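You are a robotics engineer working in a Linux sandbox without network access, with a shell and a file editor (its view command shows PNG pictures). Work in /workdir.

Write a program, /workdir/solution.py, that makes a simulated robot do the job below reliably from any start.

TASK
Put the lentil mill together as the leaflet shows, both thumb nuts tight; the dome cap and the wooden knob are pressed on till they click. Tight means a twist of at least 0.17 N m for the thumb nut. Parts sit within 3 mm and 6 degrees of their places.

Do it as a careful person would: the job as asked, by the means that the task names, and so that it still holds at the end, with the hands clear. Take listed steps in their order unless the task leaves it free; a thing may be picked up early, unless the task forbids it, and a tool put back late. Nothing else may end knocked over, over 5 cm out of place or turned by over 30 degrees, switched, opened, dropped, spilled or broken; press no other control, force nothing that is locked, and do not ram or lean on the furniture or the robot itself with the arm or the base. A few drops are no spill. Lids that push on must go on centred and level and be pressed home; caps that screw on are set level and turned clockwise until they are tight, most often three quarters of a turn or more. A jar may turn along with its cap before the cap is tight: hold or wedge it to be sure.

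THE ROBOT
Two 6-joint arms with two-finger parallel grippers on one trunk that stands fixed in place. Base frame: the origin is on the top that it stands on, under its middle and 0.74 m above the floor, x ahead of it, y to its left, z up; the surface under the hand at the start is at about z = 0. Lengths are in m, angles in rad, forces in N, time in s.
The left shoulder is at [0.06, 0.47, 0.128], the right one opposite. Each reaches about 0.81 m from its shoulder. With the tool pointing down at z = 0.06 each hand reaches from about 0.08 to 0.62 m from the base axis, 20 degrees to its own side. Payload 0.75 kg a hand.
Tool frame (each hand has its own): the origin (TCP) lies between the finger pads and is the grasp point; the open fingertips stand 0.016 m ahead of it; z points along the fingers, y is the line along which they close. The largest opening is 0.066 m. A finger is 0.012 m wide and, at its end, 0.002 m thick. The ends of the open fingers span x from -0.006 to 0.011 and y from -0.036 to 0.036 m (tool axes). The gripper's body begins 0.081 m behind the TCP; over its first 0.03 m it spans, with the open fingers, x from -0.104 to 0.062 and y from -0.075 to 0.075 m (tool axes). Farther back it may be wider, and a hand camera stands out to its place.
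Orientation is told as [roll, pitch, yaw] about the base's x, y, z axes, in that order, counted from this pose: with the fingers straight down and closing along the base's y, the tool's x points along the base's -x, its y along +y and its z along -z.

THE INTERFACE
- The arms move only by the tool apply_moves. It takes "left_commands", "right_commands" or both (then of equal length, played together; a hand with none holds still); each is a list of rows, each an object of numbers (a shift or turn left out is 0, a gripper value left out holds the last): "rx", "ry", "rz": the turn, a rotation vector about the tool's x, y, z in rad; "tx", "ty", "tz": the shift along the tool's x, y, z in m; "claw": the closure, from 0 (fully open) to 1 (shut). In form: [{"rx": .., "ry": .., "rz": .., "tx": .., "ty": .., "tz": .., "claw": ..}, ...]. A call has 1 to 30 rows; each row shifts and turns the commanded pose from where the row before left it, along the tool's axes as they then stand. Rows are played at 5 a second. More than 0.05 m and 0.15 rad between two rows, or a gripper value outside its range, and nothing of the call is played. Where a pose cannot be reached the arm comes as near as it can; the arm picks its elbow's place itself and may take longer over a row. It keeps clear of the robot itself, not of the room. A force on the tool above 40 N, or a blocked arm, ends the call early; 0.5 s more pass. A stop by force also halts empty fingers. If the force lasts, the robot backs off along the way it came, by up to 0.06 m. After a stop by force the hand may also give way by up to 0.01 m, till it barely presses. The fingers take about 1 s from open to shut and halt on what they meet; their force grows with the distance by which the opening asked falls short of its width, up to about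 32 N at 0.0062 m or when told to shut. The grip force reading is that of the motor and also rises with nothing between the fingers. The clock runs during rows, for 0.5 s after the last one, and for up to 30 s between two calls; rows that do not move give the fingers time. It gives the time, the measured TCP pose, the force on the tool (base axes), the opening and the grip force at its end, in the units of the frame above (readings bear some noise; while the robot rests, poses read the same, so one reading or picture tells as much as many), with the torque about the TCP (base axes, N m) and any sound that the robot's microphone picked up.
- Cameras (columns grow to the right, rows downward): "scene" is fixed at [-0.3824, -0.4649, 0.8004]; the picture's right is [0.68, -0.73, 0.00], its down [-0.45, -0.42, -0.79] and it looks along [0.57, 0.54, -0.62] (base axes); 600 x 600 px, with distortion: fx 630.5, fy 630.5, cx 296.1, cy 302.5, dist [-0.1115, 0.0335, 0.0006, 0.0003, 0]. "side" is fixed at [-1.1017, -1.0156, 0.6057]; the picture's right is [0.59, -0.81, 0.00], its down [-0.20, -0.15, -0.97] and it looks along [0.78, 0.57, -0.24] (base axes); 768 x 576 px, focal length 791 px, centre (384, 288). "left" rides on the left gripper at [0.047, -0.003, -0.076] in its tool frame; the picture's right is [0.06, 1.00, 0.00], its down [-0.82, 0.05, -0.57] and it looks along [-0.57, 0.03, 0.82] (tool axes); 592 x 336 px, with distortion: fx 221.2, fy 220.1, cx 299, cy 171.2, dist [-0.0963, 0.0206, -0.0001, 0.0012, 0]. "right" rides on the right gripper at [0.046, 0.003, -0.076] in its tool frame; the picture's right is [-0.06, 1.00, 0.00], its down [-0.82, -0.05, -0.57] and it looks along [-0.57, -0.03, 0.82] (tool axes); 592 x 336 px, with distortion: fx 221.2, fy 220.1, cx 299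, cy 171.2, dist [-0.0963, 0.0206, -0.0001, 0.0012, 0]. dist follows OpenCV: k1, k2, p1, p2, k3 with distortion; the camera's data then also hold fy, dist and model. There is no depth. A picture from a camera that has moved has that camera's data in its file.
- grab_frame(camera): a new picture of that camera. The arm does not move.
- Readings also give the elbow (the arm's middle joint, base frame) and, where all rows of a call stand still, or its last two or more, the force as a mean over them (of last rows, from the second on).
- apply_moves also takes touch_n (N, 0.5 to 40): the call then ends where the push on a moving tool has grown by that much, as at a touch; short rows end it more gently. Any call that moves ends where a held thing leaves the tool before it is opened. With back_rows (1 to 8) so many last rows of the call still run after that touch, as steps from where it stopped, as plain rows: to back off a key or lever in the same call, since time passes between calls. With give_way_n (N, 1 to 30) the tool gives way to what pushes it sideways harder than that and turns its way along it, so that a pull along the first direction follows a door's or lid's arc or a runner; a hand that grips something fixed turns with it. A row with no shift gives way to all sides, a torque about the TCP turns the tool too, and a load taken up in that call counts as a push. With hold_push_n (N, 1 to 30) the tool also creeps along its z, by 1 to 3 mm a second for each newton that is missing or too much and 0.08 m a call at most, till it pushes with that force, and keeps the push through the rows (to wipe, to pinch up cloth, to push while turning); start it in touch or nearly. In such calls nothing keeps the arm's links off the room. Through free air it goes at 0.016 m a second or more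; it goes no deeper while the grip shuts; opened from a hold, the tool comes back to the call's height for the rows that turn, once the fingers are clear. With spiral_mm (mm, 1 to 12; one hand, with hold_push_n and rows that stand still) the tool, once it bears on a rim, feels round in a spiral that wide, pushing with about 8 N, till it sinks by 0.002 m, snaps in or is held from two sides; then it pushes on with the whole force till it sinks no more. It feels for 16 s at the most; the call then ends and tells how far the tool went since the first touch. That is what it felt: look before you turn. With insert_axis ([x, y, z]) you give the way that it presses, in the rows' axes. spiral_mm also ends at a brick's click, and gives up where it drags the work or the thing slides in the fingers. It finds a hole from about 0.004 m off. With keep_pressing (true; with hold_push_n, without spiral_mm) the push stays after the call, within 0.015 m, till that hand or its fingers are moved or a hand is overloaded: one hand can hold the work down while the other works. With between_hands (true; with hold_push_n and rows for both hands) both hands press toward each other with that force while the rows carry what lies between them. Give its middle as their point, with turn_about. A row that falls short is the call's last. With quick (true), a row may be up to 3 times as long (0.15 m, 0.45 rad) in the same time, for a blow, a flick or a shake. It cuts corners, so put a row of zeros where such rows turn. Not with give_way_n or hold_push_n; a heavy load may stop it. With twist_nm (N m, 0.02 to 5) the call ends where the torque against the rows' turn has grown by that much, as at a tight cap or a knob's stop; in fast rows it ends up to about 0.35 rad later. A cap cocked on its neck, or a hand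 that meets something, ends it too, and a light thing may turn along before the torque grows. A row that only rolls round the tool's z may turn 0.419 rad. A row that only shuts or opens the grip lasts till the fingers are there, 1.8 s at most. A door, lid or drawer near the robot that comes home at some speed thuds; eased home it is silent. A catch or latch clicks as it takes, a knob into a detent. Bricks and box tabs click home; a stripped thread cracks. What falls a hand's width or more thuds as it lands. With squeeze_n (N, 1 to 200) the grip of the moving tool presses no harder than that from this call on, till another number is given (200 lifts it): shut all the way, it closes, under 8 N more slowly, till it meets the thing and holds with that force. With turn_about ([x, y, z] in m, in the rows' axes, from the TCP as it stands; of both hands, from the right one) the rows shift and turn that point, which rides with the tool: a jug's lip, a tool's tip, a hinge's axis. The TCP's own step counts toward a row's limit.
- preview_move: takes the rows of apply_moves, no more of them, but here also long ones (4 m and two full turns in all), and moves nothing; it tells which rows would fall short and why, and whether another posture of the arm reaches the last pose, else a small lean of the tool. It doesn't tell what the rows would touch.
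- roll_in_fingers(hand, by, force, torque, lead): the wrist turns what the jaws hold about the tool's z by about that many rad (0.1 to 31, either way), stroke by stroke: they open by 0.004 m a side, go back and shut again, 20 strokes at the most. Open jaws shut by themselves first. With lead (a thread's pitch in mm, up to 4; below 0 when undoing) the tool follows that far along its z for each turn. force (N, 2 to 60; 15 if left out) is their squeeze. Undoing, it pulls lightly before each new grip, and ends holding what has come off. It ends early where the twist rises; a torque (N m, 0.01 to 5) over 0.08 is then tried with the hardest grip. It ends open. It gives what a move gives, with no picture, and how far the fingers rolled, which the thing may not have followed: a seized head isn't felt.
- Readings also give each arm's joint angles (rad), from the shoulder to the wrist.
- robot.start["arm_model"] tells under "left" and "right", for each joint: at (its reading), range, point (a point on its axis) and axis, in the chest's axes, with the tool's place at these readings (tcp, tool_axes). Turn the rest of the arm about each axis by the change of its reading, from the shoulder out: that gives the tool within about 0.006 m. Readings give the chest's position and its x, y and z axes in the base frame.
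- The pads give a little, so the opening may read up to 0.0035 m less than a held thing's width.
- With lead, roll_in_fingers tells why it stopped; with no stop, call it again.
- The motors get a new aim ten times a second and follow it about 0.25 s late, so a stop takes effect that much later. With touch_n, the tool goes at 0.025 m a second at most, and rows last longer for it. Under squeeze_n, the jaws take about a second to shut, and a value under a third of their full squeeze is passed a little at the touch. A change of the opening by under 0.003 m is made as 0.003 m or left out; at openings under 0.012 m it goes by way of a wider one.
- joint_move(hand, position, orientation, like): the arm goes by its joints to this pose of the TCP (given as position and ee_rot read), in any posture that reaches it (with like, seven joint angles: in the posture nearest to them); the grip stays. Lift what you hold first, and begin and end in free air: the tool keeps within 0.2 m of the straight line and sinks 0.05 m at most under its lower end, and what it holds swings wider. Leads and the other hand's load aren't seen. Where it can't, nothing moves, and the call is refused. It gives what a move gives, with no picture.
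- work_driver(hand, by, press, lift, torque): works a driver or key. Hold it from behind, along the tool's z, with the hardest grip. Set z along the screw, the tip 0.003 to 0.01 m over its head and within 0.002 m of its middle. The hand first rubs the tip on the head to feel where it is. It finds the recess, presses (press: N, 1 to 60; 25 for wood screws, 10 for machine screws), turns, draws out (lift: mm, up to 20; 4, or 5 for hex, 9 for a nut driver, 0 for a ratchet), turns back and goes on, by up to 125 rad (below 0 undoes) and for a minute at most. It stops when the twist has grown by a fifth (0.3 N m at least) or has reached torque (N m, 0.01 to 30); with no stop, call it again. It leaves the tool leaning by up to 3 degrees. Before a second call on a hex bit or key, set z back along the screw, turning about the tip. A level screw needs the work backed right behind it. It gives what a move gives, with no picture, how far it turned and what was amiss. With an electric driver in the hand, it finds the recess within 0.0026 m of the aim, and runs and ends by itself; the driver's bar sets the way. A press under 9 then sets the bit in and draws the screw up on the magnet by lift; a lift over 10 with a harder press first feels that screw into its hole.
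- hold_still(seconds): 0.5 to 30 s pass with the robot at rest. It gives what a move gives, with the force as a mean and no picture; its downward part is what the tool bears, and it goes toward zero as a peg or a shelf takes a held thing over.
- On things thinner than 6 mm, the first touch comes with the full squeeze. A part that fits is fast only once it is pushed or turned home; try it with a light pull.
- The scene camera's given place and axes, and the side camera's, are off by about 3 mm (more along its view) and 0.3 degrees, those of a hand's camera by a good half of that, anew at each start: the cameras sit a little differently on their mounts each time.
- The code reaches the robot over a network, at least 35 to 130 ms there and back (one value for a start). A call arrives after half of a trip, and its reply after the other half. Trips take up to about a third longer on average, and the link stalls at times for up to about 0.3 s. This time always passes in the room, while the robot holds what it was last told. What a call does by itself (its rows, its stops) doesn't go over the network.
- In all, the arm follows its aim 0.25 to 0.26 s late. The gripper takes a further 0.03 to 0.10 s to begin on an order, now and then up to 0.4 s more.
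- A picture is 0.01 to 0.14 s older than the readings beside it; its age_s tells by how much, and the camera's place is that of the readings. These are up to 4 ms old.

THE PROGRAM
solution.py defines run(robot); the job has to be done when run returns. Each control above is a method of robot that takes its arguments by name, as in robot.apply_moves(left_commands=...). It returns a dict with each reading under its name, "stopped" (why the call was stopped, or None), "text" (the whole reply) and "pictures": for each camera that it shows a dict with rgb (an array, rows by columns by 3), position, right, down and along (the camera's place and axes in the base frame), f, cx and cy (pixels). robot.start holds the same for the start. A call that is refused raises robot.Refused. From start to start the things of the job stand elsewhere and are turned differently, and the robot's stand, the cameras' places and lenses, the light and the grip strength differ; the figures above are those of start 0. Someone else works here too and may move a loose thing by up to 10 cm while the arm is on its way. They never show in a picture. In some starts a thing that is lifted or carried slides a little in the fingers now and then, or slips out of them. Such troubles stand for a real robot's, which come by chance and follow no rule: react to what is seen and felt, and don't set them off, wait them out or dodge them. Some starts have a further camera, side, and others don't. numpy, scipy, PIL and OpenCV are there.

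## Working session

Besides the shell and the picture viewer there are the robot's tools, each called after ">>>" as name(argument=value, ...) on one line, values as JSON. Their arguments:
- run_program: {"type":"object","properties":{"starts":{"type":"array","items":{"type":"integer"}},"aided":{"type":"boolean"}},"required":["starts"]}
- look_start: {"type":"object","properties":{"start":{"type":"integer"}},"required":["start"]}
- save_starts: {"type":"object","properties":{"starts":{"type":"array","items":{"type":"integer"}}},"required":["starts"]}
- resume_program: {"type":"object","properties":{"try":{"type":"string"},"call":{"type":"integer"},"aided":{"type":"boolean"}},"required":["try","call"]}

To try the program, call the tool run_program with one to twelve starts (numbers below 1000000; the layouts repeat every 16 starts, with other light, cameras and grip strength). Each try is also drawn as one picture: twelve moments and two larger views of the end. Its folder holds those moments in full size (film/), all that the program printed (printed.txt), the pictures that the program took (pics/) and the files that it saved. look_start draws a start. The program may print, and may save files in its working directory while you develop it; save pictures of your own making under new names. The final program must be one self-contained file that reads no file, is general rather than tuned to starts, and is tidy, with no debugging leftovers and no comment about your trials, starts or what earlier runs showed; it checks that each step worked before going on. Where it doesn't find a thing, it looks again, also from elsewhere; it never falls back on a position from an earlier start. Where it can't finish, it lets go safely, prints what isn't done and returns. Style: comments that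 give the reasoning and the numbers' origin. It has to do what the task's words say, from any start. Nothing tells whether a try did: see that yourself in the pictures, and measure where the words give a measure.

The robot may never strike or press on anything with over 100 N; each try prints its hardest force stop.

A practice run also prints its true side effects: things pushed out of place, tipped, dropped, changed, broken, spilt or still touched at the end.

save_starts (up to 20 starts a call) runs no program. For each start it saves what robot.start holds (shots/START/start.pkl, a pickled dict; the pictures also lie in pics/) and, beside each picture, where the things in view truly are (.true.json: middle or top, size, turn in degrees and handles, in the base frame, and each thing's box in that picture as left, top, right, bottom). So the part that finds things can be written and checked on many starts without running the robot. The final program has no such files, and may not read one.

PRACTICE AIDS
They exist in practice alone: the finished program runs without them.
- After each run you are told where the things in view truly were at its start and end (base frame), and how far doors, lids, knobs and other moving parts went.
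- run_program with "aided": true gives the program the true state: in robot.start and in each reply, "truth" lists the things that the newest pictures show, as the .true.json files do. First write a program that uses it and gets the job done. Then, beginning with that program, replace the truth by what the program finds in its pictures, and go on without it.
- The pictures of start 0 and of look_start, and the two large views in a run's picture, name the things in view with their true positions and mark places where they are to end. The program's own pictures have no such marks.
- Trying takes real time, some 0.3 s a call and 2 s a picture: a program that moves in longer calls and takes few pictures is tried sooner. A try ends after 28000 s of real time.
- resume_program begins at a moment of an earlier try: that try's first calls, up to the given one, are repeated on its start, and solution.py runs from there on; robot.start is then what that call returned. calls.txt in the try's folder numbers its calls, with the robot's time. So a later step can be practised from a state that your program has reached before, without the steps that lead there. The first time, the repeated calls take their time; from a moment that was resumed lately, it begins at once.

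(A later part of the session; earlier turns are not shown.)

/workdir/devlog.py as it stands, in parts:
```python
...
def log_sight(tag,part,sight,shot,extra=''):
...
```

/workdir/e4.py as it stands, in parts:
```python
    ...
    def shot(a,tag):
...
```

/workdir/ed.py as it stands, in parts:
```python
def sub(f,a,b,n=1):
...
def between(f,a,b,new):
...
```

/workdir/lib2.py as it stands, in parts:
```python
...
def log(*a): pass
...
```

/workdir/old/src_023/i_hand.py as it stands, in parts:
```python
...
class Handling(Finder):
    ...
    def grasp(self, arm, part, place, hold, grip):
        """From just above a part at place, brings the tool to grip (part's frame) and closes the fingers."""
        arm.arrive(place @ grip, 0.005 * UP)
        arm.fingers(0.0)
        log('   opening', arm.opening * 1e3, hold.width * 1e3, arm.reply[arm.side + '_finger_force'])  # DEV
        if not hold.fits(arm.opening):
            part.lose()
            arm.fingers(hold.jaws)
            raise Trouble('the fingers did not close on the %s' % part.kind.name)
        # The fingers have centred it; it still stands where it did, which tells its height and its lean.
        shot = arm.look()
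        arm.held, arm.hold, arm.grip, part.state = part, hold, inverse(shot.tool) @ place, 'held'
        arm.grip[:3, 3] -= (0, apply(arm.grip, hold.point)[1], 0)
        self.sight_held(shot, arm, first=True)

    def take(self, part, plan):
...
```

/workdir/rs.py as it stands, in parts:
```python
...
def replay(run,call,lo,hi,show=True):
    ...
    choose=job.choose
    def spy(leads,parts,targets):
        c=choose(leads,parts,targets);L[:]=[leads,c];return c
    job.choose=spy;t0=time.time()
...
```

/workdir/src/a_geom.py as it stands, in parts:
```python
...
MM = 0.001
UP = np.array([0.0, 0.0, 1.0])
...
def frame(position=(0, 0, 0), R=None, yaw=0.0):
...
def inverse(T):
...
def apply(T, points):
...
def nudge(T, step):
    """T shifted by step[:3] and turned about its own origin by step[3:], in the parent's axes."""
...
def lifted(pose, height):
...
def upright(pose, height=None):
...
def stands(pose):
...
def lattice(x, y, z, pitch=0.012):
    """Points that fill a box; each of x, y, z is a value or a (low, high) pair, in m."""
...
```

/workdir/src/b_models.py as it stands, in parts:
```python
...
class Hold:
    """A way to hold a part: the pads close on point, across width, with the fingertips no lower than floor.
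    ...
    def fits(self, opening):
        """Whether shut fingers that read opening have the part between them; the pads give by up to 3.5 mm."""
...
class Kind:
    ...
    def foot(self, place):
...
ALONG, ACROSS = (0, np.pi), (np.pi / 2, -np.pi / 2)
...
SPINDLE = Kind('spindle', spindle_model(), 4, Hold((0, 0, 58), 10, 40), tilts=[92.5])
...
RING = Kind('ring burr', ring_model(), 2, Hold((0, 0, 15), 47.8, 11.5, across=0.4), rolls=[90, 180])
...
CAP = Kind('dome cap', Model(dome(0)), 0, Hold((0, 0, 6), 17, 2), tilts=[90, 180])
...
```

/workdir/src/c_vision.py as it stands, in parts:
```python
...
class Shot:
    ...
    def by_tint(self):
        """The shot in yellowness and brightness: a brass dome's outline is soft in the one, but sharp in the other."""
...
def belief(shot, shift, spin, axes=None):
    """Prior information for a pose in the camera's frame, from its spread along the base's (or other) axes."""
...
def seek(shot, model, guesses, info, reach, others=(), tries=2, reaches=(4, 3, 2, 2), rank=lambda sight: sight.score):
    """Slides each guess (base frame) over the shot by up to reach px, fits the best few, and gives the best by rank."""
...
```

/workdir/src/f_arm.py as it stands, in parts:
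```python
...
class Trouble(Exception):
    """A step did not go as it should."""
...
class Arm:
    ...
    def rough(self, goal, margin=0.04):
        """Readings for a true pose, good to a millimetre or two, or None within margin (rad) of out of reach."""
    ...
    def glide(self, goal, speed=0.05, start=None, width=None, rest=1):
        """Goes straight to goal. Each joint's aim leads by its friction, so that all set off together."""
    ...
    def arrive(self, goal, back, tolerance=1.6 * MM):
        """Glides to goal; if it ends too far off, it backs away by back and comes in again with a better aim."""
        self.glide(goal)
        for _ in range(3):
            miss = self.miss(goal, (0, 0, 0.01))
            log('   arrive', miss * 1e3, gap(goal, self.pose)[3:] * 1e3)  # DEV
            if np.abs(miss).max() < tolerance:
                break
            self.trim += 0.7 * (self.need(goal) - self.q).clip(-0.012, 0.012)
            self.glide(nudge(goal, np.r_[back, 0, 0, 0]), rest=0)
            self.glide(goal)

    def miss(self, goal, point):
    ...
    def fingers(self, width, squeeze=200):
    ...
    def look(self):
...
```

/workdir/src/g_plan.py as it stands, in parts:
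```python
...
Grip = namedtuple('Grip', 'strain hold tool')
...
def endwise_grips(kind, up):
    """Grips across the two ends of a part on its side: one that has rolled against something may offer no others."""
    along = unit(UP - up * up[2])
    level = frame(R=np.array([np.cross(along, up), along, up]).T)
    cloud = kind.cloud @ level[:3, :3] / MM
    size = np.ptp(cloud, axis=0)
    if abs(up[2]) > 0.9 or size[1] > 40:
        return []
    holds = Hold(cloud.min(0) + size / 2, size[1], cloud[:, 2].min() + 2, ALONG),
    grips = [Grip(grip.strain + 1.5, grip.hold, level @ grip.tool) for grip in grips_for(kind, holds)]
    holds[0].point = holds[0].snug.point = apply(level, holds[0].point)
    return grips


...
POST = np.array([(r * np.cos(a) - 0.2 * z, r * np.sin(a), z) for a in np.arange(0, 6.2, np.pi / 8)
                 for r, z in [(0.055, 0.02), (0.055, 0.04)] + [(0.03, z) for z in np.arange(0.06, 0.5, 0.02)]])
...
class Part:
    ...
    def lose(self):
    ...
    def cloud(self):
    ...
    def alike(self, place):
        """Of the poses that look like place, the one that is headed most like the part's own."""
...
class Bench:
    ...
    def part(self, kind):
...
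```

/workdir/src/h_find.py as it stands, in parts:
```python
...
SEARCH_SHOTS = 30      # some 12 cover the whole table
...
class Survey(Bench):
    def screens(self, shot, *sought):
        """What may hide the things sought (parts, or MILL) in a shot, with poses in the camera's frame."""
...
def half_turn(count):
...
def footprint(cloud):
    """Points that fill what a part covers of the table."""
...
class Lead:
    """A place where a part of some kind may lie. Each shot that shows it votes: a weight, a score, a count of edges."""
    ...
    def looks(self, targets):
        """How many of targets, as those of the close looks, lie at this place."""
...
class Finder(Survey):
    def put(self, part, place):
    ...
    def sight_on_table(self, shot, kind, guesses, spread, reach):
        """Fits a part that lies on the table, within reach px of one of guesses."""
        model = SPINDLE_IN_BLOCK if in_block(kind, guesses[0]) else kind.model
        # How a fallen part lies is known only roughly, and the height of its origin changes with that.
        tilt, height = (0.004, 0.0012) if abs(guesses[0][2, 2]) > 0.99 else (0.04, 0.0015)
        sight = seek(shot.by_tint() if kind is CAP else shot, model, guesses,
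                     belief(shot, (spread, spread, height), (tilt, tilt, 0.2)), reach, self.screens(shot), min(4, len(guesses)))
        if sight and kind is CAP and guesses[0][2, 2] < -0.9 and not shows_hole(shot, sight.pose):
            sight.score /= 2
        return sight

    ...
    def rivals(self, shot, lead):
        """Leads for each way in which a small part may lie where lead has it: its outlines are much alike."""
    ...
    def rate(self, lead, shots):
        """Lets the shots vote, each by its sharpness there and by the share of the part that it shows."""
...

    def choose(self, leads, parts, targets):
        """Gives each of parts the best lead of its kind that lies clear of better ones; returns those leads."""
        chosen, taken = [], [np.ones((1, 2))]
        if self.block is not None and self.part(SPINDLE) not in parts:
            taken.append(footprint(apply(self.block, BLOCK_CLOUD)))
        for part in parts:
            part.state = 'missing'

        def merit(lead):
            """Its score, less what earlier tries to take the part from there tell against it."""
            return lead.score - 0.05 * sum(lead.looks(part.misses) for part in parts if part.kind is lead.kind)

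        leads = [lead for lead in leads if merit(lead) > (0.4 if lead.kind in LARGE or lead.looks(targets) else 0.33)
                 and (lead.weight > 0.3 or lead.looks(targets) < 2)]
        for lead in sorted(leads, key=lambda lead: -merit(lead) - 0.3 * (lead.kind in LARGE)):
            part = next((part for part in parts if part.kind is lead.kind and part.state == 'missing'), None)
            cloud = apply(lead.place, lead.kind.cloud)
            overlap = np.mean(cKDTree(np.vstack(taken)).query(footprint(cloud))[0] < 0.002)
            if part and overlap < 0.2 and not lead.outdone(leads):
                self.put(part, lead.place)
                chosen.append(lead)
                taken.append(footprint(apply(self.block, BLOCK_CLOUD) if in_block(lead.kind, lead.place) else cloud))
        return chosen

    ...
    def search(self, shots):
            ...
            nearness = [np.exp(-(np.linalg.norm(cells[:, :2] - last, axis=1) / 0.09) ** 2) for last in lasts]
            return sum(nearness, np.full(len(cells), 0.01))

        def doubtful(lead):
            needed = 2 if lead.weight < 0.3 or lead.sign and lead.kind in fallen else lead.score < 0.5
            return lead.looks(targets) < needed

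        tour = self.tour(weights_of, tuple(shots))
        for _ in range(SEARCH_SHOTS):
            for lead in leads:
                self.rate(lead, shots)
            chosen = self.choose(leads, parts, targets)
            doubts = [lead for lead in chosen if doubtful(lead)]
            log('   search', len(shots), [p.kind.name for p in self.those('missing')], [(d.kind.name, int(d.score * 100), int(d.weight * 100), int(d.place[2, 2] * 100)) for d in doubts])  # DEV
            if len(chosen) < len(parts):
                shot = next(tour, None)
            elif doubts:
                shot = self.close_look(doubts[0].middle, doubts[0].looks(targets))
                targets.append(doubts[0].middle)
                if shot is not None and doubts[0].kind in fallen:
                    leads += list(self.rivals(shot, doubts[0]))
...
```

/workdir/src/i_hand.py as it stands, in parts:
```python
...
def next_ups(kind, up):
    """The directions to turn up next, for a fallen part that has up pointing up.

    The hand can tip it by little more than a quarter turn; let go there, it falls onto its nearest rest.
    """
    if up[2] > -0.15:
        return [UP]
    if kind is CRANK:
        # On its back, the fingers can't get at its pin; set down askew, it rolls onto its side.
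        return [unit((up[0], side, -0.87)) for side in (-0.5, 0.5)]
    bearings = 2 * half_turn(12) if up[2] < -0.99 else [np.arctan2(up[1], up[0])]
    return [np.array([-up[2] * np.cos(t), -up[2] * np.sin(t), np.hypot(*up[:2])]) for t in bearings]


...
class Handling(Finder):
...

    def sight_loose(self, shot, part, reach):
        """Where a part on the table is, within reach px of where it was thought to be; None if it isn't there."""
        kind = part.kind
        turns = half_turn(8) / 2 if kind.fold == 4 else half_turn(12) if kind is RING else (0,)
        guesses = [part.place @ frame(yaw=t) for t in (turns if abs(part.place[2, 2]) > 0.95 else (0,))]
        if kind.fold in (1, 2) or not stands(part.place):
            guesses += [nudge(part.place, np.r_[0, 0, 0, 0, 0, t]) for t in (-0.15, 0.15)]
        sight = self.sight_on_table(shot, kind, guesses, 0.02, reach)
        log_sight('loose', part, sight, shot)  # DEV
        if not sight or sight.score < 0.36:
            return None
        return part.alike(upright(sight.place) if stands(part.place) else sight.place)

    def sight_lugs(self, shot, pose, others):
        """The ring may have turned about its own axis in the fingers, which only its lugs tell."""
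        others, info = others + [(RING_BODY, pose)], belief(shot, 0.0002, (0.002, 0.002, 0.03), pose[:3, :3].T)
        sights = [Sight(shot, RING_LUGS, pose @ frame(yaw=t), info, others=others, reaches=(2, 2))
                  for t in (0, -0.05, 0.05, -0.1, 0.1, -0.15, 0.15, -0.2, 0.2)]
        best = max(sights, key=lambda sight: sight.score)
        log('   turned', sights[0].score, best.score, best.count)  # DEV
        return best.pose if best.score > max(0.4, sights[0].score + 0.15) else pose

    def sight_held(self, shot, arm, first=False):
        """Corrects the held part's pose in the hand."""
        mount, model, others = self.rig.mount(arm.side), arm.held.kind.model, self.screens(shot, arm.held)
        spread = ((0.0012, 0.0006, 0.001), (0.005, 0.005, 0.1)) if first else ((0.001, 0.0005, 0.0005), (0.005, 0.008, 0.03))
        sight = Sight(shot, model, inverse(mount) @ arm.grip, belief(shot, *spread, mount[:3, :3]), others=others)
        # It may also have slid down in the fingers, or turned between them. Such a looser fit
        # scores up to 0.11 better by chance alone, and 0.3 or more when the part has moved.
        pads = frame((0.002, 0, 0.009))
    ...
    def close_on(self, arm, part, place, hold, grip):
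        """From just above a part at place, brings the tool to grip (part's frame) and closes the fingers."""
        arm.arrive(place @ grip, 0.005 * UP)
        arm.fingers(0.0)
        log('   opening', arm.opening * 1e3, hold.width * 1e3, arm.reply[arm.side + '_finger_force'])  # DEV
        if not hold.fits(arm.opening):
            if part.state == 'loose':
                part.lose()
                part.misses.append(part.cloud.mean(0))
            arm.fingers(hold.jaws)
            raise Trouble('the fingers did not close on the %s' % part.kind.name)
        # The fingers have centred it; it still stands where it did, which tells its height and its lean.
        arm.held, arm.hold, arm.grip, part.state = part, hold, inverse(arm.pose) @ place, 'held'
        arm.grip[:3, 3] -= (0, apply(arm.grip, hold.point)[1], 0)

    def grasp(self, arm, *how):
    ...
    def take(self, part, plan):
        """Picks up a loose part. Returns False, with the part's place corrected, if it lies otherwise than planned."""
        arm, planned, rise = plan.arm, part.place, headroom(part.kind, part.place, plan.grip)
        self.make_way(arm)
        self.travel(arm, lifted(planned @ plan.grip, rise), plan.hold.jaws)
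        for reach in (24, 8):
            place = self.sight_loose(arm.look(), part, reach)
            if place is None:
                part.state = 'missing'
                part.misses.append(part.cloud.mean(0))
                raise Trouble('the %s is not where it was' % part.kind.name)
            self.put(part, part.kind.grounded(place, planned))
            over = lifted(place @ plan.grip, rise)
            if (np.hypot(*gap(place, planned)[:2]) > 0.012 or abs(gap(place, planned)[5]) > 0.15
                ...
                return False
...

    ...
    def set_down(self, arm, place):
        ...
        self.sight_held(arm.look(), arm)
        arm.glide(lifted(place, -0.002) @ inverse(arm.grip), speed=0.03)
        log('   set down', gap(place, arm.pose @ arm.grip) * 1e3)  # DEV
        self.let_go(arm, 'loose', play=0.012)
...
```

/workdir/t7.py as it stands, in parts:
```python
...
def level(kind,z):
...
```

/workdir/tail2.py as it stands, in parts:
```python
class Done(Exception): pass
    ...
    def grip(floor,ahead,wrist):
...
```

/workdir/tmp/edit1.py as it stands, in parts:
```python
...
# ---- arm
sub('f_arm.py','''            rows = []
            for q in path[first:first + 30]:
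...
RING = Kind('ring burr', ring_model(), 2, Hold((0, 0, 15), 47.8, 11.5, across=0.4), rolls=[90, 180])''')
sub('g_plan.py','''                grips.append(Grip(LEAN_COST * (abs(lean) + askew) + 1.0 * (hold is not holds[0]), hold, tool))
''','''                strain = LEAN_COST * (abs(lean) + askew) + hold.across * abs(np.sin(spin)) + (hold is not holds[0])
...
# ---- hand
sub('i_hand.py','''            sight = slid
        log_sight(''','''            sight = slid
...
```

```bash
cd /workdir && export PYTHONPATH=/workdir:$PYTHONPATH OPENBLAS_NUM_THREADS=1 && cp -r src old/src_029 && cat > tmp/e.py <<'E'
from ed import *
# 1
between('g_plan.py',"    cloud = kind.cloud @ level[:3, :3] / MM\n","    grips = [Grip(grip.strain + 1.5",
'''    cloud = kind.cloud @ level[:3, :3] / MM
    strip = cloud[np.abs(cloud[:, 0] - cloud[:, 0].min() - np.ptp(cloud[:, 0]) / 2) < 8]   # what comes between the pads
    size = np.ptp(strip, axis=0)
    if abs(up[2]) > 0.9 or size[1] > 40:
        return []
    holds = Hold(strip.max(0) - (size[0] / 2, size[1] / 2, 8), size[1], cloud[:, 2].min() + 2, ALONG),
''')
# 2
sub('i_hand.py',"""    bearings = 2 * half_turn(12) if up[2] < -0.99 else [np.arctan2(up[1], up[0])]
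""","""    # The ring's lugs must come to lie neither between the fingers nor underneath.
    around = np.pi / 4 + 2 * half_turn(4) if kind is RING else 2 * half_turn(12)
    bearings = around if up[2] < -0.99 else [np.arctan2(up[1], up[0])]
""")
# 3, 4, 5, 7
between('i_hand.py',"    def sight_loose(self","    def sight_lugs(",
'''    def sight_loose(self, shot, part, reach):
        """Where a part on the table is, within reach px of where it was thought to be; None if it isn't there."""
        kind = part.kind
        turns = half_turn(8) / 2 if kind.fold == 4 else half_turn(12) if kind is RING else (0,)
        guesses = [part.place @ frame(yaw=t) for t in (turns if abs(part.place[2, 2]) > 0.95 else (0,))]
        if kind.fold in (1, 2) or not stands(part.place):
            guesses += [nudge(part.place, np.r_[0, 0, 0, 0, 0, t]) for t in (-0.15, 0.15)]
        sight, same = (self.sight_on_table(shot, kind, some, 0.02, reach) for some in (guesses, guesses[:1]))
        if kind is RING and same and same.score > sight.score - 0.015:
            sight = same   # its lugs count for little in the score, so a new heading has to earn its place
        log_sight('loose', part, sight, shot)  # DEV
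        if not sight or sight.score < (0.36 if stands(part.place) else 0.28):
            return None
        return part.alike(upright(sight.place) if stands(part.place) else sight.place)

    def lies_otherwise(self, shot, part):
        """Whether a close shot shows a fallen part at another rest than was thought; if so, that is noted."""
        thought = Lead(part.kind, part.place)
        leads = [thought, *self.rivals(shot, thought)]
        for lead in leads:
            self.rate(lead, [shot])
        best = max(leads, key=lambda lead: lead.evidence)
        log('   rests', [(int(lead.place[2, 2] * 100), int(lead.score * 100), int(lead.evidence)) for lead in leads])  # DEV
        if best.score < 0.4 or best.evidence < 1.3 * thought.evidence or abs(best.place[2, 2] - part.place[2, 2]) < 0.5:
            return False
        self.put(part, best.place)
        return True

''')
sub('i_hand.py',"""            place = self.sight_loose(arm.look(), part, reach)
""","""            shot = arm.look()
            if part.tumbled and self.lies_otherwise(shot, part):
                return False
            place = self.sight_loose(shot, part, reach)
""")
# 6
sub('f_arm.py',"""            if np.abs(miss).max() < tolerance:
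                break
            self.trim += 0.7""","""            if np.abs(miss).max() < tolerance:
                break
            if np.abs(miss).max() > 0.008:   # friction alone leaves 4 mm at most
                self.glide(nudge(self.pose, np.r_[2 * back, 0, 0, 0]))
                raise Trouble('something is in the fingers\\' way')
            self.trim += 0.7""")
between('i_hand.py',"        arm.arrive(place @ grip, 0.005 * UP)\n","        # The fingers have centred it",
'''        try:
            arm.arrive(place @ grip, 0.005 * UP)
            arm.fingers(0.0)
            log('   opening', arm.opening * 1e3, hold.width * 1e3, arm.reply[arm.side + '_finger_force'])  # DEV
            if not hold.fits(arm.opening):
                raise Trouble('the fingers did not close on the %s' % part.kind.name)
        except Trouble:
            if part.state == 'loose':
                part.lose()
                part.misses.append(part.cloud.mean(0))
            arm.fingers(hold.jaws)
            raise
''')
sub('i_hand.py',"""        arm.glide(lifted(place, -0.002) @ inverse(arm.grip), speed=0.03)
""","""        tool = lifted(place, -0.002) @ inverse(arm.grip)
        if arm.rough(tool, 0.0) is None:   # it has turned in the fingers, and there is no reach left to make up for that
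            tool = lifted(arm.pose, -part.kind.foot(arm.pose @ arm.grip) - 0.002)
            part.tumbled = True
        arm.glide(tool, speed=0.03)
""")
# spindle rolls
sub('h_find.py',"""        sight = seek(shot.by_tint() if kind is CAP else shot, model, guesses,
                     belief(shot, (spread, spread, height), (tilt, tilt, 0.2)), reach, self.screens(shot), min(4, len(guesses)))
""","""        info, others = belief(shot, (spread, spread, height), (tilt, tilt, 0.2)), self.screens(shot)
        sight = seek(shot.by_tint() if kind is CAP else shot, model, guesses, info, reach, others, min(4, len(guesses)))
        if sight and sight.score > 0.2 and kind is SPINDLE and not stands(sight.place):
            # Its squares may lie any way up.
            sight = seek(shot, model, [sight.place @ frame(yaw=t) for t in half_turn(6) / 2], info, 1, others, 3) or sight
""")
sub('h_find.py',"""    def choose(self, leads, parts, targets):
        \"\"\"Gives each of parts the best lead of its kind that lies clear of better ones; returns those leads.\"\"\"
        chosen, taken = [], [np.ones((1, 2))]
""","""    def choose(self, leads, parts, targets, lenience):
        \"\"\"Gives each of parts the best lead of its kind that lies clear of better ones; returns those leads.

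        A fallen part's lead may score less by lenience.
        \"\"\"
        chosen, taken = [], [apply(self.rig.mill, lattice((-0.06, 0.06), (-0.096, 0.096), 0, 0.002))[:, :2],
                             footprint(POST[POST[:, 2] < 0.03])]
""")
sub('h_find.py',"""            return lead.score - 0.05 * sum(lead.looks(part.misses) for part in parts if part.kind is lead.kind)
""","""            misses = sum(lead.looks(part.misses) for part in parts if part.kind is lead.kind)
            return lead.score - 0.05 * misses + lenience * (not stands(lead.place))
""")
sub('h_find.py',"""        for _ in range(SEARCH_SHOTS):
            for lead in leads:
                self.rate(lead, shots)
            chosen = self.choose(leads, parts, targets)
""","""        for number in range(SEARCH_SHOTS):
            for lead in leads:
                self.rate(lead, shots)
            # Fallen parts score 0.3 to 0.55, and chance up to 0.35: the longer nothing better shows, the less will do.
            chosen = self.choose(leads, parts, targets, min(0.08, 0.005 * number))
""")
E
python3 tmp/e.py && sed -i 's/def spy(leads,parts,targets):/def spy(leads,parts,targets,le):/; s/c=choose(leads,parts,targets)/c=choose(leads,parts,targets,le)/' rs.py && ./build.sh e0.py && python3 -c "import solution" && sed -n '/^def lattice/,/^$/p' src/a_geom.py && cat lib2.py | head -30
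```

```text
def lattice(x, y, z, pitch=0.012):
    """Points that fill a box; each of x, y, z is a value or a (low, high) pair, in m."""
    spans = [np.linspace(np.min(s), np.max(s), 1 + int(np.ceil(np.ptp(s) / pitch))) for s in (x, y, z)]
    return np.stack(np.meshgrid(*spans), -1).reshape(-1, 3)
import pickle,sys,numpy as np,glob,cv2;cv2.setNumThreads(1)
exec(''.join(open(f).read() for f in sorted(glob.glob('/workdir/src/[a-y]_*.py'))))
np.set_printoptions(suppress=True,precision=3,linewidth=200)
def loadall(p):
    o=[]
    with open(p,'rb') as f:
        while 1:
            try:o.append(pickle.load(f))
            except EOFError: return o
st=pickle.load(open('/workdir/shots/0/start.pkl','rb'));ch={s:Chain(st,s) for s in SIDES}
def log(*a): pass
from vw import grid,gam
def mkshot(d):
    s=Shot.__new__(Shot);s.rgb=cv2.imdecode(d['png'],1);s.image=cv2.GaussianBlur(s.rgb.astype(np.float32),(0,0),0.6)
    for k in('focal','centre','dist','pose','side','q','opening','tool','number','truth','tag'): setattr(s,k,d.get(k))
    s.free=np.ones(s.rgb.shape[:2],bool);s.field=s.tinted=None
    if s.side: s.mask_fingers(inverse(s.pose)@s.tool,s.opening)
    return s
def shots_of(run): return {d['number']:mkshot(d) for d in loadall(f'/workdir/runs/{run}/shots.pkl')}
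def draw(s,items,k=1,g=0.7):
    im=cv2.resize(gam(np.ascontiguousarray(s.rgb[:,:,::-1]),g),None,fx=k,fy=k,interpolation=cv2.INTER_CUBIC)
    for n,(model,pose) in enumerate(items):
        for u,v in Outline(s,model,pose).pixels: im[int((v+.5)*k),int((u+.5)*k)]=[(0,255,0),(255,0,255),(0,255,255),(255,255,0)][n%4]
    cv2.putText(im,str(s.number),(5,20),0,0.6,(0,255,255),2)
    return im
MODELS={k.name:k.model for k,_ in STEPS};MODELS['']=MILL
def shots_in(run,lo=0,hi=10**9,tags=None):
    o={}
    with open(f'/workdir/runs/{run}/shots.pkl','rb') as f:
        while 1:
```

```bash
cd /workdir && export PYTHONPATH=/workdir:$PYTHONPATH OPENBLAS_NUM_THREADS=1 && grep -n "RESULT\|not to be found" runs/029*/dev.txt | cut -c1-150; cat dt.py | head -20
```

```text
runs/029_start41/dev.txt:131:RESULT wooden knob rounds 0 time 315.1 0
runs/029_start41/dev.txt:367:TROUBLE the mill crank is not to be found ['advance:2719', 'search:1880']
runs/029_start41/dev.txt:368:RESULT mill crank rounds 0 time 1162.3 0
runs/029_start41/dev.txt:395:RESULT spacer collar rounds 3 time 61.1 ([219, -61, 31], 1)
runs/029_start41/dev.txt:422:RESULT thumb nut rounds 3 time 61.6 ([378, 242, 37], 0)
runs/029_start41/dev.txt:467:RESULT spindle rounds 5 time 144.1 ([139, -40, 79], 0)
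runs/029_start42/dev.txt:56:RESULT thumb nut rounds 3 time 63.7 ([248, -60, 34], 1)
runs/029_start42/dev.txt:103:RESULT cone burr rounds 5 time 145.7 ([205, -57, 34], 0)
runs/029_start42/dev.txt:176:RESULT spindle rounds 7 time 228.6 ([467, -122, 73], 1)
runs/029_start42/dev.txt:288:RESULT ring burr rounds 14 time 267.4 ([236, -30, 34], 1)
runs/029_start42/dev.txt:465:TROUBLE the mill crank is not to be found ['advance:2719', 'search:1880']
runs/029_start42/dev.txt:466:RESULT mill crank rounds 0 time 893.3 0
runs/029_start43/dev.txt:148:RESULT dome cap rounds 13 time 356.2 ([139, -36, 33], 1)
runs/029_start43/dev.txt:251:RESULT wooden knob rounds 0 time 342.3 0
runs/029_start43/dev.txt:258:RESULT spindle ERROR stopped in row 19 (right hand): the held thing left the tool; the commanded pose is now the measured
runs/029_start43/dev.txt:373:RESULT cone burr rounds 11 time 360.4 ([238, -38, 34], 1)
runs/029_start43/dev.txt:399:RESULT thumb nut rounds 3 time 66.4 ([226, 153, 36], 1)
runs/029_start44/dev.txt:75:RESULT spacer collar rounds 3 time 44.8 ([127, 68, 35], 1)
runs/029_start44/dev.txt:146:TROUBLE the spindle is not to be found ['advance:2719', 'search:1880']
runs/029_start44/dev.txt:147:RESULT spindle rounds 0 time 289.3 0
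runs/029_start44/dev.txt:229:TROUBLE the ring burr is not to be found ['advance:2719', 'search:1880']
runs/029_start44/dev.txt:230:RESULT ring burr rounds 0 time 262.6 0
runs/029_start44/dev.txt:253:RESULT thumb nut rounds 3 time 50.2 ([234, 22, 35], 0)
runs/029_start44/dev.txt:308:RESULT mill crank rounds 5 time 159.7 ([249, -113, 27], 2)
import sys,re,glob
for f in sorted(glob.glob(sys.argv[1]+'/dev.txt')):
    print('==',f.split('/')[1]);buf=[];kind=None
    for l in open(f):
        l=l.rstrip()
        if l.startswith('TEST'): kind=l[5:l.index('[')].strip();buf=[];short=kind.split()[0 if kind in('cone burr','ring burr') else -1]
        elif l.startswith('RESULT'): print(l[7:110]);print('     ',' '.join(buf)[:int(sys.argv[2]) if len(sys.argv)>2 else 600]);buf=[];kind=None
        elif kind:
            if l.startswith('found'): buf+=['F%s:'%l.split()[1]+','.join(re.findall(short+r'(\(\S+)',l))]
            elif l.startswith('TROUBLE'): buf+=['!'+l[8:45].split('[')[0].strip()+'!']
            elif l.startswith('  shift'): buf+=['S'+('' if kind in l else '-'+l.split()[2])+re.search('left|right',l).group()[0].upper()]
            elif 'DROPPED' in l: buf+=['DROP']
            elif re.search(r'#\d+ loose',l) and 'T[' in l and not(buf and buf[-1][0]=='T'): buf+=['T'+l.split()[-1]]
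```

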